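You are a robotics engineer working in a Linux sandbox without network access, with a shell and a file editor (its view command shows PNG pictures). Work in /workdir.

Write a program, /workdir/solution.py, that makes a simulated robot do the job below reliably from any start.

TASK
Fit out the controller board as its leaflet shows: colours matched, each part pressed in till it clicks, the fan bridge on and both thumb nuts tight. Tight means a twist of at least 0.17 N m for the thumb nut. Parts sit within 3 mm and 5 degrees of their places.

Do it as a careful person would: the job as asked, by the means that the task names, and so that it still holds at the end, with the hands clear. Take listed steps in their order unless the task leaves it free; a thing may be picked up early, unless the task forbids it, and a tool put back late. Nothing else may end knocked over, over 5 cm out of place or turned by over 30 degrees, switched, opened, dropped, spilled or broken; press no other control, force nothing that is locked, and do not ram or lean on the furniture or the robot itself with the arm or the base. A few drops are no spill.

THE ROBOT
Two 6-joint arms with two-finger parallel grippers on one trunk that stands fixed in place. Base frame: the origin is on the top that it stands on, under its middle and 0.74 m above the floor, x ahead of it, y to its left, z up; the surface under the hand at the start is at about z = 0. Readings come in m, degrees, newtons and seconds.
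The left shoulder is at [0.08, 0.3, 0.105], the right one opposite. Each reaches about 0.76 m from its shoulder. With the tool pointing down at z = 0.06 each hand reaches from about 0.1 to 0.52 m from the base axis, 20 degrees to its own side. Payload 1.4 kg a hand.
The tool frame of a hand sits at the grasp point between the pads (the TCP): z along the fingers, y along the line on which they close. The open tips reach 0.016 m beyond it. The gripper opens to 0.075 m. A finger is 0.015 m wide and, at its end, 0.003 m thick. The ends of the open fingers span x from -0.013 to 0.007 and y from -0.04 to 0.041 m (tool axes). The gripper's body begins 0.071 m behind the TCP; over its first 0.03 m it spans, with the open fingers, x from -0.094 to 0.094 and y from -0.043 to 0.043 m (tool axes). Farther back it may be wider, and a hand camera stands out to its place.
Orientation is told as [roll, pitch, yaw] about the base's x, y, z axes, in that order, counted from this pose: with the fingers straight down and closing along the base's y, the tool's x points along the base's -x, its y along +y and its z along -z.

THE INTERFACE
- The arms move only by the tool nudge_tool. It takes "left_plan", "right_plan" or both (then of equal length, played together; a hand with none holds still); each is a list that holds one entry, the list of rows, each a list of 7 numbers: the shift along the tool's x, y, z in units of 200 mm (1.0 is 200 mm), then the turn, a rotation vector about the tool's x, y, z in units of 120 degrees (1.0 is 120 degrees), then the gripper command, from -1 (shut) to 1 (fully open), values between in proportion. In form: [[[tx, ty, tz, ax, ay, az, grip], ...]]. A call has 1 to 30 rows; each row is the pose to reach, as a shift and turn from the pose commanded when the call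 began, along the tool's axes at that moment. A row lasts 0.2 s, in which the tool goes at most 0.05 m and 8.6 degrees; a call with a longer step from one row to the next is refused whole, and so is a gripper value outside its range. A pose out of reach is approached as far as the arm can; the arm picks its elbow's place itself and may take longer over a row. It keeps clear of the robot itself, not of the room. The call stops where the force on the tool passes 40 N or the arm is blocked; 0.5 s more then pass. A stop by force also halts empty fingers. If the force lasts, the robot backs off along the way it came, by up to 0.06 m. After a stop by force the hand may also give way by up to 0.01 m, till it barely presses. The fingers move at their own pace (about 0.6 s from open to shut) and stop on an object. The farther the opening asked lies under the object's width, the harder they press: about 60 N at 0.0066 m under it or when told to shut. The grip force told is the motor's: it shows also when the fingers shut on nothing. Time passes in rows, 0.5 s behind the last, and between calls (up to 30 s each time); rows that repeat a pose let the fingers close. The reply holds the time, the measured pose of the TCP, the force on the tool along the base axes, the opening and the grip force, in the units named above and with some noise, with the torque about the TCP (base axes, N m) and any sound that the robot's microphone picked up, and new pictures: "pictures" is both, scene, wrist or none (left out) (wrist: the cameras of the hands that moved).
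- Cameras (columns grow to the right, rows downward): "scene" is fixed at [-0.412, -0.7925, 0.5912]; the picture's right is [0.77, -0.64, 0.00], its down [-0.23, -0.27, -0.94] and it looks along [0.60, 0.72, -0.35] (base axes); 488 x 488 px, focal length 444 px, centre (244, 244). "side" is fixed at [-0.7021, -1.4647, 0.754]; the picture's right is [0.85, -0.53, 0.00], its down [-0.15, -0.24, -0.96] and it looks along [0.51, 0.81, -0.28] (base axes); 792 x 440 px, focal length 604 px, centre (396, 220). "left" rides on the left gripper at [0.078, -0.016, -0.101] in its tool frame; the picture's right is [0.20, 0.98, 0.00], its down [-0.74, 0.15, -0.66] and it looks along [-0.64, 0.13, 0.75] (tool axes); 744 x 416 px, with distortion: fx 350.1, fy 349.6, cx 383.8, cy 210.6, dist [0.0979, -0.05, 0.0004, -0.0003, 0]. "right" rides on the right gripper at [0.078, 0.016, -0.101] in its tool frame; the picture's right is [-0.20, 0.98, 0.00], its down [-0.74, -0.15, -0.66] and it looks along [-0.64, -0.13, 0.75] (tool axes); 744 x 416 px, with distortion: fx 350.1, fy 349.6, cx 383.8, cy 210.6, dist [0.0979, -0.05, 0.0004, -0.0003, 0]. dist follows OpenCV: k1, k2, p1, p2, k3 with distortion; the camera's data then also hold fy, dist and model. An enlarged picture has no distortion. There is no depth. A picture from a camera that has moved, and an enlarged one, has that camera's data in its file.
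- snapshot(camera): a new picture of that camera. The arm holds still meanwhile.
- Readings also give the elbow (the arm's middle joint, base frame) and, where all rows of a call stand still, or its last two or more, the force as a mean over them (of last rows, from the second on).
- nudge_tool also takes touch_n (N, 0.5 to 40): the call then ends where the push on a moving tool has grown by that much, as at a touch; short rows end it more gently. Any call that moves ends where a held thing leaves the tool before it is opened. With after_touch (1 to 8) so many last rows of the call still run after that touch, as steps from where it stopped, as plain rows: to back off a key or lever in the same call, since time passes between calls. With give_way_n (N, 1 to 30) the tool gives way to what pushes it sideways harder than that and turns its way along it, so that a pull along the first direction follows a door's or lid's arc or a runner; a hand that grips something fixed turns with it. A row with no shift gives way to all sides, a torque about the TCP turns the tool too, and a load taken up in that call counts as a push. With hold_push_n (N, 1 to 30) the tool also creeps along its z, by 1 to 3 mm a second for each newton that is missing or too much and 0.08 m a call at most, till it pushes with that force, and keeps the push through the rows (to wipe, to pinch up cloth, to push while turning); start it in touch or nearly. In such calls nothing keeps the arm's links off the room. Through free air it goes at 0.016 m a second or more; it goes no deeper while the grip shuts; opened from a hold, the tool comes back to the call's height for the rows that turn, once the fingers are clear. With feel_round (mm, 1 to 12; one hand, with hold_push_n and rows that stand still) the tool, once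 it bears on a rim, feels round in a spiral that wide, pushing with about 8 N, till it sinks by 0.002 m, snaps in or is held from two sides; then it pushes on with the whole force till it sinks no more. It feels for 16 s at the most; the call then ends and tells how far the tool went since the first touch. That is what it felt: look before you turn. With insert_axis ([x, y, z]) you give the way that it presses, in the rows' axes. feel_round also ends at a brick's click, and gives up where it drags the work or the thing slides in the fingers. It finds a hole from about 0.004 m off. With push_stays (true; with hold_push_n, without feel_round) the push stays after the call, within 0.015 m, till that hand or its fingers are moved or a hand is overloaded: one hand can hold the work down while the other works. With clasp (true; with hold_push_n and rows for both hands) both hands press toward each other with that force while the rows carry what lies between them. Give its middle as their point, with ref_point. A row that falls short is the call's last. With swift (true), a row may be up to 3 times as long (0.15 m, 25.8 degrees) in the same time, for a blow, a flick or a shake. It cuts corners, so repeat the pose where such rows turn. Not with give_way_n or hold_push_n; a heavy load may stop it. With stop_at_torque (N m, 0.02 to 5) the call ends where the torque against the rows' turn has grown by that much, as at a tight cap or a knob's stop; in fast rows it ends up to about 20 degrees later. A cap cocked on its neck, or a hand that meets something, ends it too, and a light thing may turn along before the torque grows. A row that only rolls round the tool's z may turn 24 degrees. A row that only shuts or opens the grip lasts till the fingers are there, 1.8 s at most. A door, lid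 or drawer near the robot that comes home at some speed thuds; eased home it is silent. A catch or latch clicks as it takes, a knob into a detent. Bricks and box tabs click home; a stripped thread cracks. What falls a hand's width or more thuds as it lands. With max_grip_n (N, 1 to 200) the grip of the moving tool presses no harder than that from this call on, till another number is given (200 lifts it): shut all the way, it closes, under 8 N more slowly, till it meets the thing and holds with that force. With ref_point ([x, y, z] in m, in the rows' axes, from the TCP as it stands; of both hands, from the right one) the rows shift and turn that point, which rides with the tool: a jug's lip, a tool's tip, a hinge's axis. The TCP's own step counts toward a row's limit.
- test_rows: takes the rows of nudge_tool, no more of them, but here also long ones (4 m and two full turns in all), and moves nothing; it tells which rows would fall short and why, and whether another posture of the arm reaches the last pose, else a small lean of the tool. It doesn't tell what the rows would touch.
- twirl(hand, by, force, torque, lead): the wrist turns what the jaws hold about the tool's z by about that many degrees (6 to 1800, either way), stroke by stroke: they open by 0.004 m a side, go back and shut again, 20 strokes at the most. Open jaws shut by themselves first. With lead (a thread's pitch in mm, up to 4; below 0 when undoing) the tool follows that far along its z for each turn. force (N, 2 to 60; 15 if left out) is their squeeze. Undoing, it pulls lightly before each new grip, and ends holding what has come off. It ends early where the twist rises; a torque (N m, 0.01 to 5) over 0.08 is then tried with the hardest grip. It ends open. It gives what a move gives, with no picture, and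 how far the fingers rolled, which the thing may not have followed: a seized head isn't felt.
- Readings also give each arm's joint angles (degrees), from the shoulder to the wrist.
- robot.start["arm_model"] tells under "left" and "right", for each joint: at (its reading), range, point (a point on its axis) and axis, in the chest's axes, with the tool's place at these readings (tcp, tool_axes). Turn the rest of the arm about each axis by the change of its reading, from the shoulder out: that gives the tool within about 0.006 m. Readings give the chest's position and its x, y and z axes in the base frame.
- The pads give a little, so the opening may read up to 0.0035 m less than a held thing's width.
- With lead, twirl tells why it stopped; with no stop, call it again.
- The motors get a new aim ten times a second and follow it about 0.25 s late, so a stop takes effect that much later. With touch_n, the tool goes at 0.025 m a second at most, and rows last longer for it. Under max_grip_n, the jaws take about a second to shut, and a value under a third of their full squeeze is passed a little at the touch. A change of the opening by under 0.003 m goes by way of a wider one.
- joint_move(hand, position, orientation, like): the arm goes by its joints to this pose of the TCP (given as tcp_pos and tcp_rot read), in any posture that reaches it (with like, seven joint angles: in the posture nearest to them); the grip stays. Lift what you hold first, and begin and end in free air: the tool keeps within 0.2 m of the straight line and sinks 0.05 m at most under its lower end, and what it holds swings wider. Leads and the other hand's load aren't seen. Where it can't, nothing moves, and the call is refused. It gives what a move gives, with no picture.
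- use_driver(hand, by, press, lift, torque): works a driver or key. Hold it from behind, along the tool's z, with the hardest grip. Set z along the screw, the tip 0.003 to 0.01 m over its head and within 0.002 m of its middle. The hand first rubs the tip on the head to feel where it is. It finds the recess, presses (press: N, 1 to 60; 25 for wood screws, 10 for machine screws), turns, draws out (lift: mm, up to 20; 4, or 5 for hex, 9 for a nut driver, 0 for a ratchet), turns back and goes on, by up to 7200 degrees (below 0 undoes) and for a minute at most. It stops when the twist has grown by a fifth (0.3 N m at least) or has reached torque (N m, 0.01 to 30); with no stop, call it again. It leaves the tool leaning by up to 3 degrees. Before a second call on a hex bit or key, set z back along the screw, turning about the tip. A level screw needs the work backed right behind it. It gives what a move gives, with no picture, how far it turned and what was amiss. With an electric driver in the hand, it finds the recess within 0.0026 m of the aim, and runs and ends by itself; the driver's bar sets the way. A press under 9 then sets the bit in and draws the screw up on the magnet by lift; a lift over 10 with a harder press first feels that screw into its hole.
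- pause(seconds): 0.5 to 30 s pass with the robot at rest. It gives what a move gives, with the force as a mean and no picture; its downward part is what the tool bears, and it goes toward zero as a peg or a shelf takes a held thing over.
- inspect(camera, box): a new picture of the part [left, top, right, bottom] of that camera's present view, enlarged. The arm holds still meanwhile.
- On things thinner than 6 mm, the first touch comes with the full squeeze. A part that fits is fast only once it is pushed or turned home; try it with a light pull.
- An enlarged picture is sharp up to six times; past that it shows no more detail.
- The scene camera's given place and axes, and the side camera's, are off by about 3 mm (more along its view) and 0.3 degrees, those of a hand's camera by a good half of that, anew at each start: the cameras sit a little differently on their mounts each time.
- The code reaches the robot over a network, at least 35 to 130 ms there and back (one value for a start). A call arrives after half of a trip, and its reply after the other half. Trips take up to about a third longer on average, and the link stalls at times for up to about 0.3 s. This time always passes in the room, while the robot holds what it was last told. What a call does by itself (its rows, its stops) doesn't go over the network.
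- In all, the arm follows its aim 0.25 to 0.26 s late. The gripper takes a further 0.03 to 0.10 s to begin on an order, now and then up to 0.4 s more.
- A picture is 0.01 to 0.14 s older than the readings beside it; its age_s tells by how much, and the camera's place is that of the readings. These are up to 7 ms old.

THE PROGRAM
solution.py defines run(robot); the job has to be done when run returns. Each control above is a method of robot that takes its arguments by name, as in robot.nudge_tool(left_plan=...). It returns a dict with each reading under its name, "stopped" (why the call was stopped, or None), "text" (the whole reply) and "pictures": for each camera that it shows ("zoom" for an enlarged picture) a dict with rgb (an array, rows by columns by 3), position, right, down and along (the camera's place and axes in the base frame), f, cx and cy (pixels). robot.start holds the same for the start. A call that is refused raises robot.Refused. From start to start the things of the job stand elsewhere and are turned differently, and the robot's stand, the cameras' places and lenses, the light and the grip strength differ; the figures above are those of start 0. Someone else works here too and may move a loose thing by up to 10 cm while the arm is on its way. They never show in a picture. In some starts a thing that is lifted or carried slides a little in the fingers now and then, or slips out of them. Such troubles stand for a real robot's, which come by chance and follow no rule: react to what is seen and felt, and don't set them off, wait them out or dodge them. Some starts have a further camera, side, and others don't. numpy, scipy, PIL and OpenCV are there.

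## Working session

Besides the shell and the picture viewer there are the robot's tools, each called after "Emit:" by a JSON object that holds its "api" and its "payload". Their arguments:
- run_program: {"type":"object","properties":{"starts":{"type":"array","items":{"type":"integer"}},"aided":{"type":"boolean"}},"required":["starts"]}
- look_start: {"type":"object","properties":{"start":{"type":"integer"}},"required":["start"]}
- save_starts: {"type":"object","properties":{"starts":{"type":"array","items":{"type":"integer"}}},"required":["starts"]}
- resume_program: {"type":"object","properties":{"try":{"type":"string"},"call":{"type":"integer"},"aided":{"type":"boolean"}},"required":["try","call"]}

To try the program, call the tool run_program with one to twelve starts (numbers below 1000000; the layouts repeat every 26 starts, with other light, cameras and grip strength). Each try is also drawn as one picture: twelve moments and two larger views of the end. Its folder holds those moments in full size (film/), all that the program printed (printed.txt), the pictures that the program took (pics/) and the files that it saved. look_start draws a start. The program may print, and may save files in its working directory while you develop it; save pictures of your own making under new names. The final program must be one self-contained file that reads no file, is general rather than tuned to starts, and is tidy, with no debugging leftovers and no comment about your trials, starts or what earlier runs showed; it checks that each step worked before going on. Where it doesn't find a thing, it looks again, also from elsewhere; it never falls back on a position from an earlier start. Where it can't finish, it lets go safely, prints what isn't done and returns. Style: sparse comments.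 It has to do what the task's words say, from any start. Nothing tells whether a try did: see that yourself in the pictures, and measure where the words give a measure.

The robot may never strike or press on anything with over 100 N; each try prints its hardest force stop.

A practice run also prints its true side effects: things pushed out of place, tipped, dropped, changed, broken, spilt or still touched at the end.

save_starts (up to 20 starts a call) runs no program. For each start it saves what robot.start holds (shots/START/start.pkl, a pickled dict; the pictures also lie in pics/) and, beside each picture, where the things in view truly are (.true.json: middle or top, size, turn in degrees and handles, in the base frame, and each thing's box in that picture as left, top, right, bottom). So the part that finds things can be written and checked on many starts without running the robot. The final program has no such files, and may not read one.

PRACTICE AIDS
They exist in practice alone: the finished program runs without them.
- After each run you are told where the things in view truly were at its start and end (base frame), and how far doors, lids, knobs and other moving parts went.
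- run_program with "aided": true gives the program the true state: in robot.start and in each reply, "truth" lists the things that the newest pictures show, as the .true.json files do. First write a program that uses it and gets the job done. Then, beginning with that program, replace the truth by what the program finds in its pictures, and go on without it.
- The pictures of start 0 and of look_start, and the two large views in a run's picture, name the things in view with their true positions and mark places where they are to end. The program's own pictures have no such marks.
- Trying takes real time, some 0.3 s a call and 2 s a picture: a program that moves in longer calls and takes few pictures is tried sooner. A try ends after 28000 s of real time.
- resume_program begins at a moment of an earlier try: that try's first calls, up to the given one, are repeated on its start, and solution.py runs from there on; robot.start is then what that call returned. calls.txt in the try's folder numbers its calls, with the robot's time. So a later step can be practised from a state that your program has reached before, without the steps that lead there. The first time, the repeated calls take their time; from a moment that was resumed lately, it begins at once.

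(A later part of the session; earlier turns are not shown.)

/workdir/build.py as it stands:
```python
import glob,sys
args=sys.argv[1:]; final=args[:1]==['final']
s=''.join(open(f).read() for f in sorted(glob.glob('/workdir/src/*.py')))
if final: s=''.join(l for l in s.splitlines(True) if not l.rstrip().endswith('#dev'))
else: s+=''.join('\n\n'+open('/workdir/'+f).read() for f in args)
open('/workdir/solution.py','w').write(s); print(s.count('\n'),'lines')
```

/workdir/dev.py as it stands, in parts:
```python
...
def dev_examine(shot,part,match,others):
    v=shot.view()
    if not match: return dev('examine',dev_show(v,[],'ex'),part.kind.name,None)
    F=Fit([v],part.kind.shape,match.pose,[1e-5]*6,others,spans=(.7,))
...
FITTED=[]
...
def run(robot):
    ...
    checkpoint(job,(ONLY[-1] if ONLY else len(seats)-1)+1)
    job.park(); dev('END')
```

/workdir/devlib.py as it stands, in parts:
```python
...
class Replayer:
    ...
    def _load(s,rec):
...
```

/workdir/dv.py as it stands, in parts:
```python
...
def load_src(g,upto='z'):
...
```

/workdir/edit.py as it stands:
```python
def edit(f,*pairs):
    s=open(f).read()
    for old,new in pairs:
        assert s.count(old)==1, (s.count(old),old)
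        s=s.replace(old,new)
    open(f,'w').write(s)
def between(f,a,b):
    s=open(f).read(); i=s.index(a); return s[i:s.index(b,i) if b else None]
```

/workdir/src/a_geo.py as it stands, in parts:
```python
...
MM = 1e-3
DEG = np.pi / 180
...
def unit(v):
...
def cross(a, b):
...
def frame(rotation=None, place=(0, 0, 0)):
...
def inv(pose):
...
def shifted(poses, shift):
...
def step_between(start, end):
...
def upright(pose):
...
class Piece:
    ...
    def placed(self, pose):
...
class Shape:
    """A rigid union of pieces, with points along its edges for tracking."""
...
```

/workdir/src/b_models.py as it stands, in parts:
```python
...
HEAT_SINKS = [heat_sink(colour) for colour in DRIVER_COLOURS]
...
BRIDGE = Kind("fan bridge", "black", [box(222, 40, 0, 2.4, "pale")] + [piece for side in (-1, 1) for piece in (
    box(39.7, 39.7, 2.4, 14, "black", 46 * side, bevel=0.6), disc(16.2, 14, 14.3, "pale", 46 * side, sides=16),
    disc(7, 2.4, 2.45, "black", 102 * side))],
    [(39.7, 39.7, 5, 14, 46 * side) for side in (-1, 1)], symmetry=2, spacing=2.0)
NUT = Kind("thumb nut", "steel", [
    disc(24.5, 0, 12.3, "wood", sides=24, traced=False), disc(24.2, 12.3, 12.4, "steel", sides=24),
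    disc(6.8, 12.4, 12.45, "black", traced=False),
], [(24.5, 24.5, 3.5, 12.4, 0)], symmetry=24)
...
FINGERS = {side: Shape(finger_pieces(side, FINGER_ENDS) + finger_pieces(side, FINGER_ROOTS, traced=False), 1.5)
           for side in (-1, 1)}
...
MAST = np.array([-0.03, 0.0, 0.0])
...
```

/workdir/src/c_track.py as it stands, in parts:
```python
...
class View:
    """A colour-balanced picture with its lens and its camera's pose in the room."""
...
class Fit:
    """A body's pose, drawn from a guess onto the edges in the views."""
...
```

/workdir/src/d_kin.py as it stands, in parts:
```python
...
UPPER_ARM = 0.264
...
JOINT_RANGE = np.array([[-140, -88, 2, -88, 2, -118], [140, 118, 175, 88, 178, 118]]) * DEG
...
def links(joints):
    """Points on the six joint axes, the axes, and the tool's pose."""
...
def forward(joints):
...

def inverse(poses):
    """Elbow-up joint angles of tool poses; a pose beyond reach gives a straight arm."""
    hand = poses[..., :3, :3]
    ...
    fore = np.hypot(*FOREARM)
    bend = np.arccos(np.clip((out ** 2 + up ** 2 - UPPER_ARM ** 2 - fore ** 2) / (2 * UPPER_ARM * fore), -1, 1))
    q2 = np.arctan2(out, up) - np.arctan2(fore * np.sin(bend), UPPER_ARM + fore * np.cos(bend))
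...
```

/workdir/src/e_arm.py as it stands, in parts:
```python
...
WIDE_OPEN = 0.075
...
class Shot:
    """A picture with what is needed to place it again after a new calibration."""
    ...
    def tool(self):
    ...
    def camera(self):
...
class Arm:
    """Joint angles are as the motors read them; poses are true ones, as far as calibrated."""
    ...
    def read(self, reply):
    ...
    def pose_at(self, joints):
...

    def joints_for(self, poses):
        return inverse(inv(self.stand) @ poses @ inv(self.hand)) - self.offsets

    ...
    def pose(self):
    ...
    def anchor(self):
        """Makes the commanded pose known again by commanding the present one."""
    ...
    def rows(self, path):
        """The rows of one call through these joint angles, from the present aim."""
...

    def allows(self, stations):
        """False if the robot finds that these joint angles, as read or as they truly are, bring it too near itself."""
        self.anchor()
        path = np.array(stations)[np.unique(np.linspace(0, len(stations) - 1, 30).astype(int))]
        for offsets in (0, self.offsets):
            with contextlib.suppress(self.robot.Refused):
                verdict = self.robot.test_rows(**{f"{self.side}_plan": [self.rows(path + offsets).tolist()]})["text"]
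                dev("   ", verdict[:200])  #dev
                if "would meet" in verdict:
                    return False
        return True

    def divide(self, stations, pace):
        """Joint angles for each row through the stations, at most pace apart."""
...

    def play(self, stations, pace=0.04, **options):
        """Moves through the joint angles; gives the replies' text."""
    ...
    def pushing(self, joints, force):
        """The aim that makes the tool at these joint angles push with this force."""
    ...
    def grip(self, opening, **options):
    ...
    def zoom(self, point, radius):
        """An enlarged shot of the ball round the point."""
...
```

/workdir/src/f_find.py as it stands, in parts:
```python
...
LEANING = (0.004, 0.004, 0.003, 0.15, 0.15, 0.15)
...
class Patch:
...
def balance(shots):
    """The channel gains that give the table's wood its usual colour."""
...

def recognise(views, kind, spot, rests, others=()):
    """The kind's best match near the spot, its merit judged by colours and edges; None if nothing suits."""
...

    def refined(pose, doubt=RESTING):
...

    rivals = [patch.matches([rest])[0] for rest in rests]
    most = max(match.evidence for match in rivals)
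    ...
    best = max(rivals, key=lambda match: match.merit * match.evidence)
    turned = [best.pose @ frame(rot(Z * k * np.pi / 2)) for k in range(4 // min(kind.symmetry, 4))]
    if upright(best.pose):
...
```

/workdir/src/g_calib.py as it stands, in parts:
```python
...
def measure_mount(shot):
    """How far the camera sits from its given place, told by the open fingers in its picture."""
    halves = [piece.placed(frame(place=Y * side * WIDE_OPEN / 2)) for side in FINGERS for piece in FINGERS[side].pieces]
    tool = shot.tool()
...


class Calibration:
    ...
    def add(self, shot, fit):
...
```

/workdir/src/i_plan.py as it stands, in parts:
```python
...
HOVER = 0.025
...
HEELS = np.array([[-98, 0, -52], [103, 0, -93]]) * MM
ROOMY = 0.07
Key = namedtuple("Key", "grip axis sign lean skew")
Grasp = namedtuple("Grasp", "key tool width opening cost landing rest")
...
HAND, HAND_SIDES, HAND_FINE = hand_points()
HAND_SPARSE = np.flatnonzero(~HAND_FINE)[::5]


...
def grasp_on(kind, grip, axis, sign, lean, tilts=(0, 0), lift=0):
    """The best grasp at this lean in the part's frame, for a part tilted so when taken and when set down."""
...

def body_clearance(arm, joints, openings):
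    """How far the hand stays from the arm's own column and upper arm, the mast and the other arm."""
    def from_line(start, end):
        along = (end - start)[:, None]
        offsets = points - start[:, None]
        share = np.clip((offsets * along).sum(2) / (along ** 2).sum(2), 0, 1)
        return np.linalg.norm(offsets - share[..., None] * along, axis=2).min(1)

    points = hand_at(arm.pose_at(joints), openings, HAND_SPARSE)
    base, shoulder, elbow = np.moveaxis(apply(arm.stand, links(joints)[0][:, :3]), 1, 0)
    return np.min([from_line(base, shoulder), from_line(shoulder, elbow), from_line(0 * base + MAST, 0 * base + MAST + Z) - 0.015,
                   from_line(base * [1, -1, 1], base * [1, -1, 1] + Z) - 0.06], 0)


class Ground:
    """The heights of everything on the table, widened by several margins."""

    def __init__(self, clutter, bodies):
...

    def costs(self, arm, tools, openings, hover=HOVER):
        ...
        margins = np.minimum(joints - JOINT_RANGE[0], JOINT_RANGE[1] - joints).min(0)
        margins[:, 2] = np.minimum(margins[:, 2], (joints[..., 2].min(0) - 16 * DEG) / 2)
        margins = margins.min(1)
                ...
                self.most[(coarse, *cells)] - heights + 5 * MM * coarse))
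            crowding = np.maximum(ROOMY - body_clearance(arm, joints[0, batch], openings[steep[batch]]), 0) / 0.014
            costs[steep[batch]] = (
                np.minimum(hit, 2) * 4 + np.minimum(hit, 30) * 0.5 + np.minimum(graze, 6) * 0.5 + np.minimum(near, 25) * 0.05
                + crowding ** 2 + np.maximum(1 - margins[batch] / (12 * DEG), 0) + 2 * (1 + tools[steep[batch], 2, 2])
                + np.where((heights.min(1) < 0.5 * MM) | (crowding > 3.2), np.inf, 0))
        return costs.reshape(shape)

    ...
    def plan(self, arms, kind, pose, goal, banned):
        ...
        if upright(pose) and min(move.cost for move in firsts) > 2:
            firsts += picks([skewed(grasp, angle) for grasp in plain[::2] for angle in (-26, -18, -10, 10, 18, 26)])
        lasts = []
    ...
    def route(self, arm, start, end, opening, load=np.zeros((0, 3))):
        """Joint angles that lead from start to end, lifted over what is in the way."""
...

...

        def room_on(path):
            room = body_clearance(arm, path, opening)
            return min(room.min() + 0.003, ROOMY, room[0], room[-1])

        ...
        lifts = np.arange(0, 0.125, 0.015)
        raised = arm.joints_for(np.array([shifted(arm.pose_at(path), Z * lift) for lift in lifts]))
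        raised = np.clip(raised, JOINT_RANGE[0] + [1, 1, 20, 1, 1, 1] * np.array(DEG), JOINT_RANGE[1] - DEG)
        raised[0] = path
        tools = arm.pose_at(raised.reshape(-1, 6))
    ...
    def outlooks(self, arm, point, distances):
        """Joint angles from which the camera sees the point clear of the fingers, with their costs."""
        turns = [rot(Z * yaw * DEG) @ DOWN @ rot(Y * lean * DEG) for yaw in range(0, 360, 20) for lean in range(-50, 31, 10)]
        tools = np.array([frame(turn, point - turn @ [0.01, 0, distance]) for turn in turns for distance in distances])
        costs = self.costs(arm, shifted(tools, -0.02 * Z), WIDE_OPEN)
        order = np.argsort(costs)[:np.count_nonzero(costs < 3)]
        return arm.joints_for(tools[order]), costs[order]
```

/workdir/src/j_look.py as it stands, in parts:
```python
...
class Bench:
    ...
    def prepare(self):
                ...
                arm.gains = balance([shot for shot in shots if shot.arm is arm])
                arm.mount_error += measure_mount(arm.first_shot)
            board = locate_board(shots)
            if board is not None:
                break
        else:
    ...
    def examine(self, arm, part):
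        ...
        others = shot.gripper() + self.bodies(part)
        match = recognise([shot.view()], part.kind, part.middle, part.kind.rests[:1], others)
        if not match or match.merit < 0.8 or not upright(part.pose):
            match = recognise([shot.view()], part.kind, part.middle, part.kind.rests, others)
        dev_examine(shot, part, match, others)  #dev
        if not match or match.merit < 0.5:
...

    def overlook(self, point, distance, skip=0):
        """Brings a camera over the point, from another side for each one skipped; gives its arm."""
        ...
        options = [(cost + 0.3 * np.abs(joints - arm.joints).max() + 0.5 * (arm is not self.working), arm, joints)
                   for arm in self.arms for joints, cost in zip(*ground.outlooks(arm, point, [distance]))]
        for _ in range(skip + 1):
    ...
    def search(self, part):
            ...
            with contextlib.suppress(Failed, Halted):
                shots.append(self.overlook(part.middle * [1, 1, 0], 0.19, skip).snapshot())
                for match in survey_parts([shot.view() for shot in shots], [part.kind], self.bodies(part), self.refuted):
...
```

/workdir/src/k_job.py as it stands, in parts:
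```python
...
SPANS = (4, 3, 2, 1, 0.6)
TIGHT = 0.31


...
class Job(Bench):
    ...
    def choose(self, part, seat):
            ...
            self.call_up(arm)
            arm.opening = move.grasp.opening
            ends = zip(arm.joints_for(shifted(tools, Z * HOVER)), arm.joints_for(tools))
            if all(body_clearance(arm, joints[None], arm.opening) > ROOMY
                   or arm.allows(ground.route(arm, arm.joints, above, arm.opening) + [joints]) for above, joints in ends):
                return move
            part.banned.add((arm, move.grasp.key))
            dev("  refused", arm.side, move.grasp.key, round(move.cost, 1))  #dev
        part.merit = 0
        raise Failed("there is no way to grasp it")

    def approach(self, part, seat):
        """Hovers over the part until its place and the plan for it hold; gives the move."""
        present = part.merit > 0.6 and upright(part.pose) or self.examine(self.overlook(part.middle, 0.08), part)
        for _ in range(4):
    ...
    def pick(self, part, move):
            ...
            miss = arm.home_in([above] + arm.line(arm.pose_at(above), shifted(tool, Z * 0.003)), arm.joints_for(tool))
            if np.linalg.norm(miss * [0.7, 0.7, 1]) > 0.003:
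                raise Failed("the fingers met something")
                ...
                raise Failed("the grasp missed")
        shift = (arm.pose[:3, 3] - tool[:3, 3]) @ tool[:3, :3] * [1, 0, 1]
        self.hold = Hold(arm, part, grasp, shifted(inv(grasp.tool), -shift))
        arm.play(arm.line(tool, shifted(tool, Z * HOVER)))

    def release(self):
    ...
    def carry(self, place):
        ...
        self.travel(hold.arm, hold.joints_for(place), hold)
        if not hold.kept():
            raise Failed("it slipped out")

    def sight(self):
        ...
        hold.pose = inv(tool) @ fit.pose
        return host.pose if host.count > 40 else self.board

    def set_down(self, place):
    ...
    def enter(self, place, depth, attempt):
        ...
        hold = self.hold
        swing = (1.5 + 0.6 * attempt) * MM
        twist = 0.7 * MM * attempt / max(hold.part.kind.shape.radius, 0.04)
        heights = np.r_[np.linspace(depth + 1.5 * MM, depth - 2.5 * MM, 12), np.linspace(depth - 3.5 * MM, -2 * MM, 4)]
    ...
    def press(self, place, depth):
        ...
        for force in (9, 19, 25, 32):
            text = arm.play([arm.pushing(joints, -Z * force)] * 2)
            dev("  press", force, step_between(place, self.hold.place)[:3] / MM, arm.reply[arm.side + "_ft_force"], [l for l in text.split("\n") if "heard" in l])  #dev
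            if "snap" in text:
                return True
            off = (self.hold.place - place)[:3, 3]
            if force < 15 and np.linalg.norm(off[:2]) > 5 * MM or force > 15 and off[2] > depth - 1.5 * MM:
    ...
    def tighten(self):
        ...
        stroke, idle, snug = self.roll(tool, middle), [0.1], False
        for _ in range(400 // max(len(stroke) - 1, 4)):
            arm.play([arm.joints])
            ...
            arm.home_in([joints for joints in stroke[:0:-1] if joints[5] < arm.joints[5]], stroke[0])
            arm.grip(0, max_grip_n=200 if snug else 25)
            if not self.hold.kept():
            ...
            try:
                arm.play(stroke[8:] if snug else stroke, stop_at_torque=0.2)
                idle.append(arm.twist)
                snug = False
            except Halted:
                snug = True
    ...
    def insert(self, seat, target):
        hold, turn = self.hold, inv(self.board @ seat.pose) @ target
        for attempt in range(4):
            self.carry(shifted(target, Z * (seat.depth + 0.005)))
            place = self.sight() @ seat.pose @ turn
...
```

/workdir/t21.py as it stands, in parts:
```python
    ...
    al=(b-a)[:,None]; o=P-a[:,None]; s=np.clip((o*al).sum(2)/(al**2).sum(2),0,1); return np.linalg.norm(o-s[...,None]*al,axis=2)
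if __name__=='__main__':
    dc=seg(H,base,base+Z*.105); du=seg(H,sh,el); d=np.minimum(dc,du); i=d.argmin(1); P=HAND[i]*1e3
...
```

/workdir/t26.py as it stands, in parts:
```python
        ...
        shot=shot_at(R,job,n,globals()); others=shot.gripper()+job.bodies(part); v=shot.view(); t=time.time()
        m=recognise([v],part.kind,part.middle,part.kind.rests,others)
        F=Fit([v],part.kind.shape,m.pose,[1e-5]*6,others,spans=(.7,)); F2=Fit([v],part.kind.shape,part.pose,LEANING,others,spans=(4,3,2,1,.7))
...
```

```bash
cd /workdir; cat > t22.py <<'E'
from t21 import *
import sys
Q=np.array([d['q'][max(d['first']+k,0)] for k in (-1,0) for d in G]); L=np.repeat([1,-1],len(G)); T=forward(Q); pts,axes,_=links(Q); OP=np.r_[OP,OP]
FS=np.array([[0,0,6,8],[-8,0,-14,14],[-42,10,-45,13],[-80,13,-70,15],[-7,9,-64,18]]); XS=np.array([[82,-20,-102,14],[-17,0,-87,30],[-65,0,-87,30],[-44,0,-150,35]])
nf,nx=len(FS),len(XS); base0=np.r_[FS.ravel(),XS.ravel(),45,50,12,79,28].astype(float); w=np.r_[np.full(4*(nf+nx),.1),np.full(5,.1)]
def clear(v,full=False):
    F=v[:4*nf].reshape(nf,4)*MM; S=v[4*nf:4*(nf+nx)].reshape(nx,4)*MM; a=v[-5:]*MM
    S=np.vstack([F,F*[1,-1,1,1],S]); side=np.r_[np.ones(nf),-np.ones(nf),np.zeros(nx)]
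    P=S[:,:3]@T[:,:3,:3].transpose(0,2,1)+T[:,None,:3,3]+(OP[:,None]/2*side)[...,None]*T[:,None,:3,1]
    base,sh,el=np.moveaxis(pts[:,:3],1,0)
    bx=np.linalg.norm(np.maximum(np.abs(P)-np.r_[a[2:4],a[1]],0),axis=2)-a[4]
    d=np.stack([seg(P,sh,el)-a[0],bx],-1)-S[:,3,None]
    return d if full else d.min((1,2))
if __name__=='__main__':
  rng=np.random.default_rng(int(sys.argv[1])); best=None
  for it in range(4):
    v0=base0+rng.normal(0,2,len(w)) if best is None else best[1]+rng.normal(0,2,len(w))
    r=least_squares(lambda v:np.r_[np.logaddexp(0,1-L*clear(v)/MM),(v-base0)*w],v0,loss='soft_l1',f_scale=2,max_nfev=25)
    e=L*clear(r.x)/MM; print(it,round(r.cost),(e<0).mean().round(3),np.percentile(e,[.1,1,10]),flush=True)
    if best is None or r.cost<best[0]: best=r.cost,r.x
  v=best[1]; d=clear(v,full=True).reshape(len(T),-1).argmin(1); C=np.bincount(d,minlength=2*(2*nf+nx)).reshape(-1,2); C=np.vstack([C[:nf]+C[nf:2*nf],C[2*nf:]])
  print(np.c_[v[:-5].reshape(-1,4).round(),C]); print(v[-5:]); pickle.dump(v,open(f'v/self.pkl','wb'))
E
time python t22.py 0 | tail -14
```

```text
0 5438 0.268 [-17.88  -9.68  -2.96]
1 3455 0.294 [-10.95  -5.74  -1.2 ]
2 3415 0.297 [-10.97  -5.71  -1.15]
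3 3416 0.295 [-10.98  -5.69  -1.15]
[[  23.   18.   40.   -8.    0. 1246.]
 [ -15.   -2.  -12.   14.   23.  381.]
 [ -41.    5.  -50.   19.  129.  148.]
 [ -82.   18.  -65.   13.   94.   46.]
 [  -4.   14.  -62.   15.  474.   91.]
 [  80.  -20. -121.   17.  746.    0.]
 [  -8.   32.  -81.   14.  133.    2.]
 [ -56.   -6.  -90.   39.   42.   13.]
 [ -44.    0. -150.   35.    0.    0.]]
[46.48 61.31 28.04 93.86  8.21]
real	0m36.064s
user	0m44.279s
sys	0m0.136s
```

```bash
cd /workdir; python - <<'E'
from edit import *
edit('src/i_plan.py',
 (between('src/i_plan.py','def body_clearance','class Ground'),'''def body_clearance(arm, joints, openings):
    """How much nearer to itself the robot would let the hand come."""
    def from_line(start, end):
        along, offsets = (end - start)[..., None, :], points - start[..., None, :]
        share = np.clip((offsets * along).sum(-1) / (along ** 2).sum(-1), 0, 1)
        return np.linalg.norm(offsets - share[..., None] * along, axis=2)

    pivots, _, tools = links(joints)
    sides = np.multiply.outer(openings / 2 * np.ones(len(tools)), BALL_SIDES)[..., None] * Y
    points = (BALLS[:, :3] * [1, arm.sign, 1] + sides) @ tools[:, :3, :3].transpose(0, 2, 1) + tools[:, None, :3, 3]
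    mast, other = MAST - arm.foot[:3, 3], -0.6 * arm.sign * Y
    rooms = [from_line(pivots[:, 1], pivots[:, 2]) - 0.047, from_line(mast, mast + Z) - 0.075, from_line(other, other + Z) - 0.075]
    rooms += [np.linalg.norm(np.maximum(np.abs(points - foot) - [0.012, 0.079, 0.053], 0), axis=2) - 0.028 for foot in (0, other)]
    return (np.min(rooms, 0) - BALLS[:, 3]).min(1)


'''),
 ("ROOMY = 0.07\n","""FINGER_BALLS = np.array([[-5, -5, -5, 15], [-10, -3, -16, 17], [-42, 10, -45, 13], [-80, 13, -70, 15], [-7, 9, -64, 18]])
BODY_BALLS = np.array([[82, -20, -102, 14], [-17, 15, -87, 26], [-17, -15, -87, 26], [-57, 0, -85, 35], [-44, 0, -150, 35]])
BALLS = np.vstack([FINGER_BALLS, FINGER_BALLS * [1, -1, 1, 1], BODY_BALLS]) * MM
BALL_SIDES = np.repeat([1, -1, 0], 5)
ROOMY = 0.02
"""),
 ("HAND_SPARSE = np.flatnonzero(~HAND_FINE)[::5]\n",""),
 ("openings[steep[batch]]), 0) / 0.014","openings[steep[batch]]), 0) / ROOMY"),
 ("+ crowding ** 2 + np.maximum","+ 4 * crowding ** 3 + np.maximum"),
 ("(crowding > 3.2)","(crowding > 1.3)"),
 ("(joints[..., 2].min(0) - 16 * DEG) / 2)","(joints[..., 2].min(0) - 22 * DEG) / 2)"),
 ("for angle in (-26, -18, -10, 10, 18, 26)]","for angle in (-34, -26, -18, -10, 10, 18, 26, 34)]"),
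 ("""        raised = arm.joints_for(np.array([shifted(arm.pose_at(path), Z * lift) for lift in lifts]))
        raised = np.clip(raised, JOINT_RANGE[0] + [1, 1, 20, 1, 1, 1] * np.array(DEG), JOINT_RANGE[1] - DEG)
""","""        raised = arm.joints_for(np.array([shifted(arm.pose_at(path), Z * lift) for lift in lifts]), 20 * DEG)
        raised = np.clip(raised, JOINT_RANGE[0] + DEG, JOINT_RANGE[1] - DEG)
"""),
 ("return min(room.min() + 0.003, ROOMY, room[0], room[-1])","return min(room.min() + 0.002, ROOMY, room[0], room[-1])"),
 ("costs = self.costs(arm, shifted(tools, -0.02 * Z), WIDE_OPEN)","costs = self.costs(arm, shifted(tools, -0.02 * Z), 0.03)"),
)
edit('src/d_kin.py',('def inverse(poses):\n    """Elbow-up joint angles of tool poses; a pose beyond reach gives a straight arm."""','def inverse(poses, least_bend=0.0):\n    """Elbow-up joint angles of tool poses; beyond reach, the arm points that way with its least bend."""'),
 ("/ (2 * UPPER_ARM * fore), -1, 1))","/ (2 * UPPER_ARM * fore), -1, np.cos(least_bend)))"))
edit('src/e_arm.py',("""    def joints_for(self, poses):
        return inverse(inv(self.stand) @ poses @ inv(self.hand)) - self.offsets""","""    def joints_for(self, poses, least_bend=0.0):
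        return inverse(inv(self.stand) @ poses @ inv(self.hand), least_bend) - self.offsets"""),
 (between('src/e_arm.py','    def allows','    def divide'),'''    def allows(self, stations):
        """False if the robot finds that the way through these joint angles brings it too near itself."""
        self.anchor()
        path = np.array(stations)[np.unique(np.linspace(0, len(stations) - 1, 30).astype(int))]
        with contextlib.suppress(self.robot.Refused):
            verdict = self.robot.test_rows(**{f"{self.side}_plan": [self.rows(path).tolist()]})["text"]
            dev("   ", verdict[:200])  #dev
            return "would meet" not in verdict
        return True

'''))
E
cat > t27.py <<'E'
from t21 import *
class A: sign=1; foot=frame(place=(.06,.3,0))
e=body_clearance(A,Q,OP)/MM; print(len(e),np.percentile(e,[.2,1,10,50,90,99,99.8]))
for lo,hi in((-120,-80),(-80,-45),(-45,-15),(-15,15),(15,45),(45,80),(80,120)):
    m=(Q[:,5]/DEG>lo)&(Q[:,5]/DEG<hi); print(lo,hi,np.percentile(e[m],[1,10,50,90,99]))
E
python t27.py | tail -8
```

```text
1784 [-18.86 -16.5   -7.79   0.01   5.44  10.73  12.39]
-120 -80 [-13.39  -3.59   1.27   5.5    9.41]
-80 -45 [-15.5   -4.63   1.53   6.45  10.59]
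-45 -15 [-17.35  -6.99   0.08   6.21  11.97]
-15 15 [-17.05 -12.17  -3.88   3.15   9.73]
15 45 [-13.39  -8.53  -1.84   4.08   9.17]
45 80 [-12.08  -4.93   0.77   5.43  10.51]
80 120 [-9.29 -4.17  1.27  5.62 10.51]
```

```bash
cd /workdir; cat > t28.py <<'E'
from off import *
load_src(globals(),'h')
def fingers(gap): return Shape([p.placed(frame(place=Y*s*gap/2)) for s in FINGERS for p in FINGERS[s].pieces])
for run in ('022_start27','022_start26','022_start40','022_start45'):
    R=Replayer(run); R.L=R.L[:80]; arms={h:Arm(R,h) for h in('left','right')}; shots=[]
    for rec in R.L:
        if rec[1]=='snapshot': shots.append(Shot(arms[rec[2]['camera']],list(R._load(rec)['pictures'].values())[0]))
        elif 'left_tcp_rot' in rec[3]:
            for a in arms.values(): a.read(rec[3])
    for a in arms.values():
        own=[s for s in shots if s.arm is a][:8]; a.gains=balance(own); old=measure_mount(a.first_shot)
        def view(s): return View(s.picture,shifted(s.mount,old),a.gains)
        F=Fit([view(s) for s in own],fingers(np.mean([s.gap for s in own])),np.eye(4),[.002]*3+[.002]*3,spans=(3,2,1,.7))
        one=np.array([Fit([view(s)],fingers(s.gap),np.eye(4),[.002]*3+[.002]*3,spans=(3,2,1,.7)).pose[:3,3]/MM for s in own])
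        print(run,a.side,old/MM,F.pose[:3,3]/MM,round(F.quality,2),one.std(0))
E
python t28.py
```

```text
022_start27 left [-0.85  1.12  1.21] [-0.83 -0.48  0.03] 0.63 [0.46 0.39 0.31]
022_start27 right [-0.21 -1.01  1.63] [-0.98 -0.4  -0.8 ] 0.52 [0.27 0.42 0.15]
022_start26 left [-1.11 -1.15 -1.06] [ 0.32  0.68 -0.2 ] 0.71 [0.28 0.2  0.19]
022_start26 right [-1.22 -1.81  0.37] [-0.31  0.61 -0.47] 0.46 [0.28 0.5  0.17]
022_start40 left [-0.65 -0.98 -0.33] [-0.55  0.34 -0.3 ] 0.54 [0.43 0.36 0.15]
022_start40 right [ 0.37  2.28 -0.38] [-0.74  0.58 -0.32] 0.61 [0.25 0.14 0.2 ]
022_start45 left [ 1.47 -0.09 -1.24] [-0.39  0.63 -0.64] 0.57 [0.4  0.41 0.24]
022_start45 right [-0.31  1.04 -1.77] [-0.68  0.63 -0.13] 0.59 [0.27 0.2  0.21]
```

```bash
cd /workdir; python - <<'E'
from edit import *
edit('src/g_calib.py',('told by the open fingers in its picture','told by the fingers in its picture'),
 ("frame(place=Y * side * WIDE_OPEN / 2)) for side","frame(place=Y * side * shot.gap / 2)) for side"))
edit('src/j_look.py',
 ("""                arm.mount_error += measure_mount(arm.first_shot)
""","""                arm.mount_error += measure_mount(arm.first_shot)
                arm.grip(0.02)
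                arm.mount_error += measure_mount(arm.zoom(arm.pose[:3, 3], 0.03)) * Y
"""),
 ("""        match = recognise([shot.view()], part.kind, part.middle, part.kind.rests[:1], others)
        if not match or match.merit < 0.8 or not upright(part.pose):
            match = recognise([shot.view()], part.kind, part.middle, part.kind.rests, others)
""","""        match = recognise([shot.view()], part.kind, part.middle, part.kind.rests[:1], others)
        if not match or match.merit < 0.8 or not upright(part.pose):
            match = recognise([shot.view()], part.kind, part.middle, part.kind.rests, others, part.pose)
"""),
 ("""    def overlook(self, point, distance, skip=0):""","""    def overlook(self, point, distances, skip=0):"""),
 ("ground.outlooks(arm, point, [distance]))]","ground.outlooks(arm, point, distances))]"),
 ("part.middle * [1, 1, 0], 0.19, skip)","part.middle * [1, 1, 0], (0.19, 0.25), skip)"),
)
edit('src/i_plan.py',
 ("""        costs = self.costs(arm, shifted(tools, -0.02 * Z), 0.03)
""","""        costs = self.costs(arm, shifted(tools, -0.02 * Z), 0.03) + 0.6 * (np.arange(len(tools)) % len(distances))
"""),
 ("with their costs.\"\"\"\n        turns","with their costs; nearer is better.\"\"\"\n        turns"),
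 ("np.count_nonzero(costs < 3)","np.count_nonzero(costs < 3.5)"))
edit('src/f_find.py',
 ("def recognise(views, kind, spot, rests, others=()):","def recognise(views, kind, spot, rests, others=(), former=None):"),
 (between('src/f_find.py',"    rivals = [patch.matches([rest])[0]","    turned = [best.pose"),
 """    rivals = []
    for rest in rests:
        matches = patch.matches([rest])
        rivals += matches[:1]
        if not upright(rest):
            rivals.append(next(match for match in matches if np.linalg.norm(step_between(matches[0].pose, match.pose)[3:]) > 2.5))
    most = max(match.evidence for match in rivals)
    rivals = [refined(match.pose) for match in rivals if match.merit > 0.25 and match.evidence > 0.7 * most]
    if former is not None:
        rivals += filter(lambda match: match.evidence > 0.7 * most > 0, [refined(patch.match(former).pose, LEANING)])
    if not rivals:
        return None
    best = max(rivals, key=lambda match: match.merit * max(match.evidence, 0) ** 0.5)
"""))
E
sed -i 's/m=recognise(\[v\],part.kind,part.middle,part.kind.rests,others)/m=recognise([v],part.kind,part.middle,part.kind.rests,others,part.pose if os.environ.get("F") else None)/' t26.py
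python t26.py 022_start26 14 'red fuse' 328 335 338 343 346 349 354; F=1 python t26.py 022_start26 14 'red fuse' 328 335 338 343 346 349 354
```

```text
328 0.75 0.67 [ 295.4  -256.71    5.84] [-0.98  0.18 -0.07] prior q 0.83 2.0
335 0.82 0.92 [ 295.72 -250.86    3.77] [-0.98  0.19 -0.07] prior q 0.89 2.3
338 0.81 0.8 [ 294.94 -250.67    4.62] [-0.98  0.19  0.  ] prior q 0.88 1.1
343 0.83 0.91 [ 295.6  -250.75    4.1 ] [-0.98  0.19 -0.07] prior q 0.9 2.3
346 0.78 0.77 [ 295.08 -251.29    4.55] [-0.98  0.2   0.  ] prior q 0.87 1.1
349 0.83 0.83 [ 294.61 -250.72    4.79] [-0.99  0.17 -0.  ] prior q 0.96 1.2
354 0.84 0.91 [ 295.73 -250.97    4.05] [-0.98  0.19 -0.07] prior q 0.9 2.5
328 0.76 0.67 [ 295.43 -256.55    5.93] [-0.98  0.18 -0.07] prior q 0.83 3.7
335 0.82 0.92 [ 295.73 -250.86    3.76] [-0.98  0.19 -0.07] prior q 0.89 3.7
338 0.84 0.9 [ 295.02 -250.38    6.58] [-0.98  0.18 -0.04] prior q 0.88 1.8
343 0.83 0.91 [ 295.62 -250.76    4.09] [-0.98  0.19 -0.07] prior q 0.9 3.8
346 0.83 0.88 [ 295.14 -251.      6.56] [-0.98  0.18 -0.04] prior q 0.87 1.8
349 0.87 0.96 [ 294.12 -250.49    6.79] [-0.98  0.18 -0.1 ] prior q 0.96 1.9
354 0.83 0.91 [ 295.72 -250.97    4.06] [-0.98  0.19 -0.07] prior q 0.9 3.4
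```

```bash
cd /workdir; python - <<'E'
from edit import *
f='src/k_job.py'
edit(f,
 ("TIGHT = 0.31\n","""SIGHT_BIAS = 0.0007
HOPS = np.array([[0, 0], [1.7, 0], [-1.7, 0], [0, 1.4], [0, -1.4]]) * MM
TIGHT = 0.31
"""),
 (between(f,"            arm.opening = move.grasp.opening\n","    def approach"),
 """            arm.opening = move.grasp.opening
            ends = zip(arm.joints_for(shifted(tools, Z * HOVER)), arm.joints_for(tools))
            if all(body_clearance(arm, joints[None], arm.opening) > ROOMY
                   or arm.allows(ground.route(arm, arm.joints, above, arm.opening) + [joints]) for above, joints in ends):
                return move
            part.banned.add((arm, move.grasp.key))
            dev("  refused", arm.side, move.grasp.key, round(move.cost, 1))  #dev
        raise Failed("there is no way to grasp it")

"""),
 ("self.overlook(part.middle, 0.08)","self.overlook(part.middle, (0.08, 0.13, 0.18))"),
 ("            if np.linalg.norm(miss * [0.7, 0.7, 1]) > 0.003:","            if np.linalg.norm((miss + 0.7 * MM * Z) * [0.85, 0.85, 1]) > 0.0037:"),
 ("""        shift = (arm.pose[:3, 3] - tool[:3, 3]) @ tool[:3, :3] * [1, 0, 1]
""","""        shift = (arm.pose[:3, 3] - tool[:3, 3]) @ tool[:3, :3] * [1, 0, 1]
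        if grasp.key.skew and arm.gap < grasp.width:
            grasp = grasp_on(part.kind, *grasp.key[:4])._replace(key=grasp.key._replace(skew=0.1))
"""),
 ("        return host.pose if host.count > 40 else self.board\n",
  "        return shifted(host.pose, SIGHT_BIAS * unit(middle - view.pose[:3, 3])) if host.count > 40 else self.board\n"),
 ("swing = (1.5 + 0.6 * attempt) * MM","swing = (2.0 if attempt else 1.5) * MM"),
 ("twist = 0.7 * MM * attempt / max","twist = 0.7 * MM * min(attempt, 2) / max"),
 ("max_grip_n=200 if snug else 25)","max_grip_n=200 if snug else 42)"),
 ("""                arm.play(stroke[8:] if snug else stroke, stop_at_torque=0.2)
                idle.append(arm.twist)
                snug = False
""","""                arm.play(stroke[8:] if snug else stroke, stop_at_torque=0.15)
                snug = arm.twist > np.median(idle) + 0.12
                idle.append(arm.twist)
"""),
 ("range(400 // max(len(stroke) - 1, 4))","range(520 // max(len(stroke) - 1, 4))"),
 (between(f,"        for attempt in range(4):\n            self.carry","            if not hold.kept():\n                raise Failed(\"it slipped out\")\n            if done"),
 """        for attempt, hop in enumerate(HOPS):
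            self.carry(shifted(target, Z * (seat.depth + (0.018 if seat.kind in HEAT_SINKS else 0.005))))
            across = unit(hold.arm.pose[:3, 1] * [1, 1, 0])
            place = shifted(self.sight() @ seat.pose @ turn, hop @ [cross(across, Z), across])
            clicked = self.enter(place, seat.depth, attempt)
            if seat.kind is NUT:
                done = self.catch_thread()
            elif seat.kind is BRIDGE:
                done = self.lies_home(seat, turn)
            else:
                done = clicked or self.press(place, seat.depth)
"""),
 ("""            text = arm.play([arm.pushing(joints, -Z * force)] * 2)
""","""            try:
                text = arm.play([arm.pushing(joints, -Z * force)] * 2)
            except Halted:
                return "snap" in arm.reply["text"]
"""),
)
edit('src/e_arm.py',("""        self.anchor()
        path = np.array(stations)[np.unique""","""        if self.adrift or abs(self.gap - self.opening) > 0.002:
            self.grip(self.opening)
        path = np.array(stations)[np.unique"""))
E
grep -n "skew" src/k_job.py
```

```text
91:        if grasp.key.skew and arm.gap < grasp.width:
92:            grasp = grasp_on(part.kind, *grasp.key[:4])._replace(key=grasp.key._replace(skew=0.1))
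135:        plain = upright(hold.part.pose) and not hold.grasp.key.skew
137:        if not hold.grasp.key.skew:
```

```bash
cd /workdir; python - <<'E'
from edit import *
edit('src/k_job.py',("grasp_on(part.kind, *grasp.key[:4])._replace(key=grasp.key._replace(skew=0.1))","grasp_on(part.kind, *grasp.key[:4])"))
edit('dev.py',("    v=shot.view()\n    if not match","    v=shot.view(); pic=dict(shot.picture); pic['rgb']=cv2.imencode('.png',pic['rgb'])[1]\n    pickle.dump(dict(i=NP[0]+1,n=ROBOT[0].n,kind=part.kind.name,former=part.pose,found=match and match.pose,board=others[3][1],fitted=FITTED[:],picture=pic,camera=shot.camera(),tool=shot.tool(),gains=shot.arm.gains,gap=shot.gap,width=shot.gap,side=shot.arm.side),open('examines.pkl','ab'))\n    if not match"),
 ("dev('END')","dev('END',__import__('resource').getrusage(0).ru_maxrss//1024,'MB',round(time.process_time()),'cpu s')"))
E
(python t12.py 14 5 0 > v/o1.txt &  python t12.py 19 1 8 > v/o2.txt; wait); cat v/o1.txt v/o2.txt | sed 's/Key(grip=//; s/axis=//; s/sign=//; s/lean=//; s/skew=//'
```

```text
14  purple driver module [0.12, 0.38] 1.0 cost 5.6 False left 0, 0, -1, 30, -18) clear 13 3 s
14    purple driver module [0.19, 0.48] 1.0 cost 0.3 True left 0, 1, 1, 0, 0) clear 67 0 s
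14  red heat sink [0.12, 0.31] 1.0 cost 7.0 True left 0, 1, 1, 20, 0) clear -2 3 s
14  terminal block [0.49, 0.05] -1.0 cost 13.1 False left 0, 1, -1, 140, 0) clear 229 4 s
14    terminal block [0.46, 0.41] 0.0 cost 4.0 False left 0, 1, 1, -65, 0) clear 193 2 s
14      terminal block [0.46, 0.42] 1.0 cost 0.1 True left 0, 1, -1, 0, 0) clear 207 0 s
5  purple heat sink [0.15, 0.26] 1.0 cost 3.6 True left 0, 0, 1, 0, 0) clear 1 0 s
5  terminal block [0.56, -0.16] -1.0 cost 17.3 False right 0, 1, 1, -200, 0) clear 199 2 s
5    terminal block [0.41, -0.07] -1.0 cost 10.7 False left 0, 1, 1, -145, 0) clear 197 3 s
5      terminal block [0.16, 0.06] 0.0 cost 4.1 False right 0, 1, 1, -65, 0) clear 119 2 s
5        terminal block [0.17, 0.06] 1.0 cost 0.1 True right 0, 0, -1, 0, 0) clear 67 0 s
0  yellow driver module [0.51, 0.18] 1.0 cost 3.9 False left 0, 1, -1, -10, 0) clear 178 1 s
0    yellow driver module [0.36, 0.1] 1.0 cost 0.4 True right 0, 1, -1, 10, 0) clear 198 0 s
0  red fuse [0.31, -0.25] 0.0 cost 6.6 False right 0, 1, -1, 45, 0) clear 51 1 s
0    red fuse [0.17, -0.11] 1.0 cost 0.1 True right 0, 0, 1, 0, 0) clear 64 0 s
19  red driver module [0.45, 0.21] 1.0 cost 3.8 False left 0, 1, -1, 0, 0) clear 176 2 s
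19    red driver module [0.34, 0.11] 1.0 cost 0.5 True left 0, 1, 1, -10, 0) clear 205 0 s
19  terminal block [0.12, -0.35] 1.0 cost 4.7 False right 0, 0, 1, 10, 18) clear 11 3 s
19    terminal block [0.28, -0.27] 1.0 cost 0.1 True right 0, 1, -1, 0, 0) clear 65 0 s
8  purple driver module [0.1, 0.39] 1.0 cost 6.5 False left 0, 0, -1, 20, -26) clear 12 3 s
8    purple driver module [0.15, 0.5] 1.0 cost 0.3 True left 0, 1, 1, 0, 0) clear 95 0 s
```

```bash
cd /workdir; echo "ONLY=None" > opt.py; python build.py dev.py opt.py; cp -r src old/src_0330
```

```text
1974 lines
```

Emit:
{"api": "run_program", "payload": {"starts": [66,52,58,61]}}

```text
start 66: the program ran to its end; ended at 1408 s after 706 calls; force stops 0; side effects: none; picture: runs/026_start66/film.png
truly, at the start (base frame, m): fan bridge middle [0.192, 0.227, 0.007], turned -82.0 degrees; red driver module middle [0.259, 0.447, 0.011], turned 165.0 degrees; red heat sink middle [0.129, 0.31, 0.009], turned 147.0 degrees; blue driver module middle [0.251, 0.563, 0.011], turned 176.0 degrees; blue heat sink middle [0.291, 0.528, 0.009], turned -117.0 degrees; yellow driver module middle [0.451, 0.591, 0.011], turned -106.0 degrees; yellow heat sink middle [0.196, 0.562, 0.009], turned 76.0 degrees; purple driver module middle [0.131, 0.375, 0.011], turned -136.0 degrees; purple heat sink middle [0.49, 0.403, 0.009], turned -1.0 degrees; terminal block middle [0.409, 0.322, 0.011], turned -85.0 degrees; terminal block middle [0.502, 0.046, 0.011], turned -84.0 degrees; terminal block middle [0.185, -0.006, 0.011], turned -58.0 degrees; terminal block middle [0.447, 0.292, 0.011], turned -131.0 degrees; processor module middle [0.44, 0.508, 0.01], turned 12.0 degrees; relay middle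 [0.454, 0.219, 0.016], turned 105.0 degrees; red fuse middle [0.121, 0.061, 0.015], turned -127.0 degrees
truly, at the end (base frame, m): fan bridge middle [0.367, 0.3, 0.057], turned -90.0 degrees; red driver module middle [0.367, 0.369, 0.023], turned -90.0 degrees; red heat sink middle [0.129, 0.31, 0.009], turned 147.0 degrees; blue driver module middle [0.367, 0.323, 0.023], turned -90.0 degrees; blue heat sink middle [0.372, 0.323, 0.039], turned -90.0 degrees; yellow driver module middle [0.367, 0.277, 0.023], turned -90.0 degrees; yellow heat sink middle [0.372, 0.277, 0.039], turned 90.0 degrees; purple heat sink middle [0.49, 0.403, 0.009], turned -1.0 degrees; terminal block middle [0.271, 0.369, 0.023], turned -90.0 degrees; terminal block middle [0.271, 0.277, 0.023], turned -91.0 degrees; terminal block middle [0.271, 0.231, 0.023], turned -90.0 degrees; terminal block middle [0.271, 0.323, 0.023], turned -90.0 degrees; processor module middle [0.315, 0.366, 0.022], turned -90.0 degrees; relay middle [0.315, 0.304, 0.028], turned -90.0 degrees; red fuse middle [0.315, 0.262, 0.026], turned -90.0 degrees; blue fuse middle [0.315, 0.234, 0.026], turned -90.0 degrees
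Not done: purple driver module there is no way to grasp it
Not done: red heat sink there is no way to grasp it
Not done: purple heat sink needs

start 52: the program ran to its end; ended at 1828 s after 753 calls; force stops 0; side effects: none; picture: runs/026_start52/film.png
truly, at the start (base frame, m): fan bridge middle [0.482, -0.095, 0.007], turned -80.0 degrees; red driver module middle [0.343, 0.108, 0.011], turned 56.0 degrees; red heat sink middle [0.132, -0.008, 0.009], turned 78.0 degrees; blue driver module middle [0.181, -0.225, 0.011], turned 56.0 degrees; yellow driver module middle [0.498, 0.196, 0.011], turned 128.0 degrees; yellow heat sink middle [0.438, 0.126, 0.009], turned 13.0 degrees; purple driver module middle [0.261, 0.064, 0.011], turned 99.0 degrees; purple heat sink middle [0.192, 0.105, 0.009], turned 91.0 degrees; terminal block middle [0.127, -0.086, 0.011], turned -100.0 degrees; terminal block middle [0.229, 0.006, 0.011], turned 126.0 degrees; terminal block middle [0.168, -0.109, 0.011], turned -132.0 degrees; terminal block middle [0.236, -0.247, 0.011], turned -32.0 degrees; processor module middle [0.439, 0.197, 0.01], turned 89.0 degrees; relay middle [0.401, -0.292, 0.016], turned 31.0 degrees; red fuse middle [0.302, -0.242, 0.005], turned 179.0 degrees; blue fuse middle [0.462, -0.305, 0.015], turned 70.0 degrees
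truly, at the end (base frame, m): fan bridge middle [0.367, -0.099, 0.057], turned 90.0 degrees; red driver module middle [0.367, -0.031, 0.023], turned -90.0 degrees; blue driver module middle [0.367, -0.077, 0.023], turned -90.0 degrees; yellow driver module middle [0.367, -0.123, 0.023], turned -90.0 degrees; purple driver module middle [0.367, -0.169, 0.023], turned -89.0 degrees; terminal block middle [0.271, -0.031, 0.023], turned -90.0 degrees; terminal block middle [0.271, -0.169, 0.023], turned -90.0 degrees; processor module middle [0.315, -0.034, 0.022], turned -90.0 degrees; relay middle [0.315, -0.096, 0.028], turned -89.0 degrees; red fuse middle [0.262, 0.643, 0.005], turned -161.0 degrees; blue fuse middle [0.315, -0.166, 0.026], turned 90.0 degrees; yellow fuse middle [0.315, -0.194, 0.026], turned 90.0 degrees; thumb nut middle [0.367, -0.202, 0.06], turned -3.0 degrees; thumb nut middle [0.367, 0.002, 0.06], turned -126.0 degrees; suction cup middle [0.243, 0.445, 0.015], turned -90.0 degrees; impeller middle [0.278, 0.515, 0.014], turned -90.0 degrees
Not done: red fuse the fingers met something

start 58: the program ran to its end; ended at 1660 s after 802 calls; force stops 0; side effects: none; picture: runs/026_start58/film.png
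truly, at the start (base frame, m): fan bridge middle [0.443, -0.145, 0.007], turned -88.0 degrees; red driver module middle [0.235, 0.077, 0.011], turned 131.0 degrees; red heat sink middle [0.125, -0.028, 0.009], turned -44.0 degrees; blue driver module middle [0.158, -0.096, 0.011], turned -147.0 degrees; blue heat sink middle [0.447, 0.07, 0.009], turned 2.0 degrees; yellow driver module middle [0.439, 0.194, 0.011], turned 64.0 degrees; yellow heat sink middle [0.361, 0.172, 0.009], turned -13.0 degrees; purple driver module middle [0.132, 0.015, 0.011], turned -99.0 degrees; purple heat sink middle [0.238, 0.019, 0.009], turned -113.0 degrees; terminal block middle [0.366, -0.291, 0.011], turned 21.0 degrees; terminal block middle [0.448, -0.322, 0.011], turned -109.0 degrees; terminal block middle [0.217, -0.302, 0.011], turned -109.0 degrees; terminal block middle [0.32, -0.27, 0.011], turned 130.0 degrees; processor module middle [0.401, 0.052, 0.01], turned -94.0 degrees; relay middle [0.499, -0.137, 0.016], turned -132.0 degrees; red fuse middle [0.138, -0.317, 0.015], turned -7.0 degrees
truly, at the end (base frame, m): fan bridge middle [0.367, -0.101, 0.057], turned -90.0 degrees; red driver module middle [0.367, -0.031, 0.023], turned -91.0 degrees; red heat sink middle [0.372, -0.031, 0.039], turned -90.0 degrees; blue driver module middle [0.367, -0.077, 0.023], turned -90.0 degrees; yellow driver module middle [0.367, -0.123, 0.023], turned -90.0 degrees; yellow heat sink middle [0.372, -0.123, 0.039], turned -89.0 degrees; purple driver module middle [0.367, -0.169, 0.023], turned -90.0 degrees; purple heat sink middle [0.372, -0.169, 0.039], turned 90.0 degrees; terminal block middle [0.271, -0.077, 0.023], turned -90.0 degrees; terminal block middle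 [0.271, -0.169, 0.023], turned -90.0 degrees; terminal block middle [0.271, -0.123, 0.023], turned -90.0 degrees; terminal block middle [0.271, -0.031, 0.023], turned -90.0 degrees; processor module middle [0.315, -0.034, 0.022], turned -90.0 degrees; relay middle [0.315, -0.096, 0.028], turned -90.0 degrees; red fuse middle [0.315, -0.138, 0.026], turned 90.0 degrees; blue fuse middle [0.315, -0.166, 0.026], turned -90.0 degrees

start 61: the program ran to its end; ended at 1517 s after 680 calls; force stops 0; side effects: none; picture: runs/026_start61/film.png
truly, at the start (base frame, m): fan bridge middle [0.435, -0.221, 0.007], turned -83.0 degrees; red driver module middle [0.501, -0.101, 0.011], turned 158.0 degrees; red heat sink middle [0.341, 0.132, 0.009], turned 123.0 degrees; blue driver module middle [0.1, 0.123, 0.011], turned 130.0 degrees; blue heat sink middle [0.329, 0.095, 0.009], turned 127.0 degrees; yellow driver module middle [0.27, 0.035, 0.011], turned -92.0 degrees; yellow heat sink middle [0.18, 0.03, 0.009], turned -18.0 degrees; purple driver module middle [0.375, 0.061, 0.011], turned -94.0 degrees; purple heat sink middle [0.424, -0.073, 0.009], turned 102.0 degrees; terminal block middle [0.277, -0.25, 0.011], turned 122.0 degrees; terminal block middle [0.514, -0.302, 0.011], turned 21.0 degrees; terminal block middle [0.344, -0.27, 0.011], turned 162.0 degrees; processor module middle [0.49, -0.025, 0.01], turned -91.0 degrees; relay middle [0.44, 0.114, 0.016], turned 130.0 degrees; blue fuse middle [0.194, -0.013, 0.015], turned -63.0 degrees; yellow fuse middle [0.292, -0.414, 0.015], turned 60.0 degrees
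truly, at the end (base frame, m): fan bridge middle [0.367, -0.1, 0.057], turned -90.0 degrees; red driver module middle [0.367, -0.031, 0.023], turned -90.0 degrees; blue driver module middle [0.367, -0.077, 0.023], turned -90.0 degrees; yellow driver module middle [0.367, -0.123, 0.023], turned -90.0 degrees; purple driver module middle [0.367, -0.169, 0.023], turned -90.0 degrees; terminal block middle [0.271, -0.031, 0.023], turned -90.0 degrees; terminal block middle [0.271, -0.123, 0.023], turned -90.0 degrees; terminal block middle [0.271, -0.169, 0.023], turned -89.0 degrees; terminal block middle [0.271, -0.077, 0.023], turned -90.0 degrees; processor module middle [0.315, -0.034, 0.022], turned -90.0 degrees; relay middle [0.315, -0.096, 0.028], turned -90.0 degrees; red fuse middle [0.315, -0.138, 0.026], turned -90.0 degrees; blue fuse middle [0.315, -0.166, 0.026], turned -90.0 degrees; yellow fuse middle [0.315, -0.194, 0.026], turned 90.0 degrees; thumb nut middle [0.367, 0.002, 0.06], turned -91.0 degrees; thumb nut middle [0.367, -0.202, 0.06], turned 22.0 degrees
```

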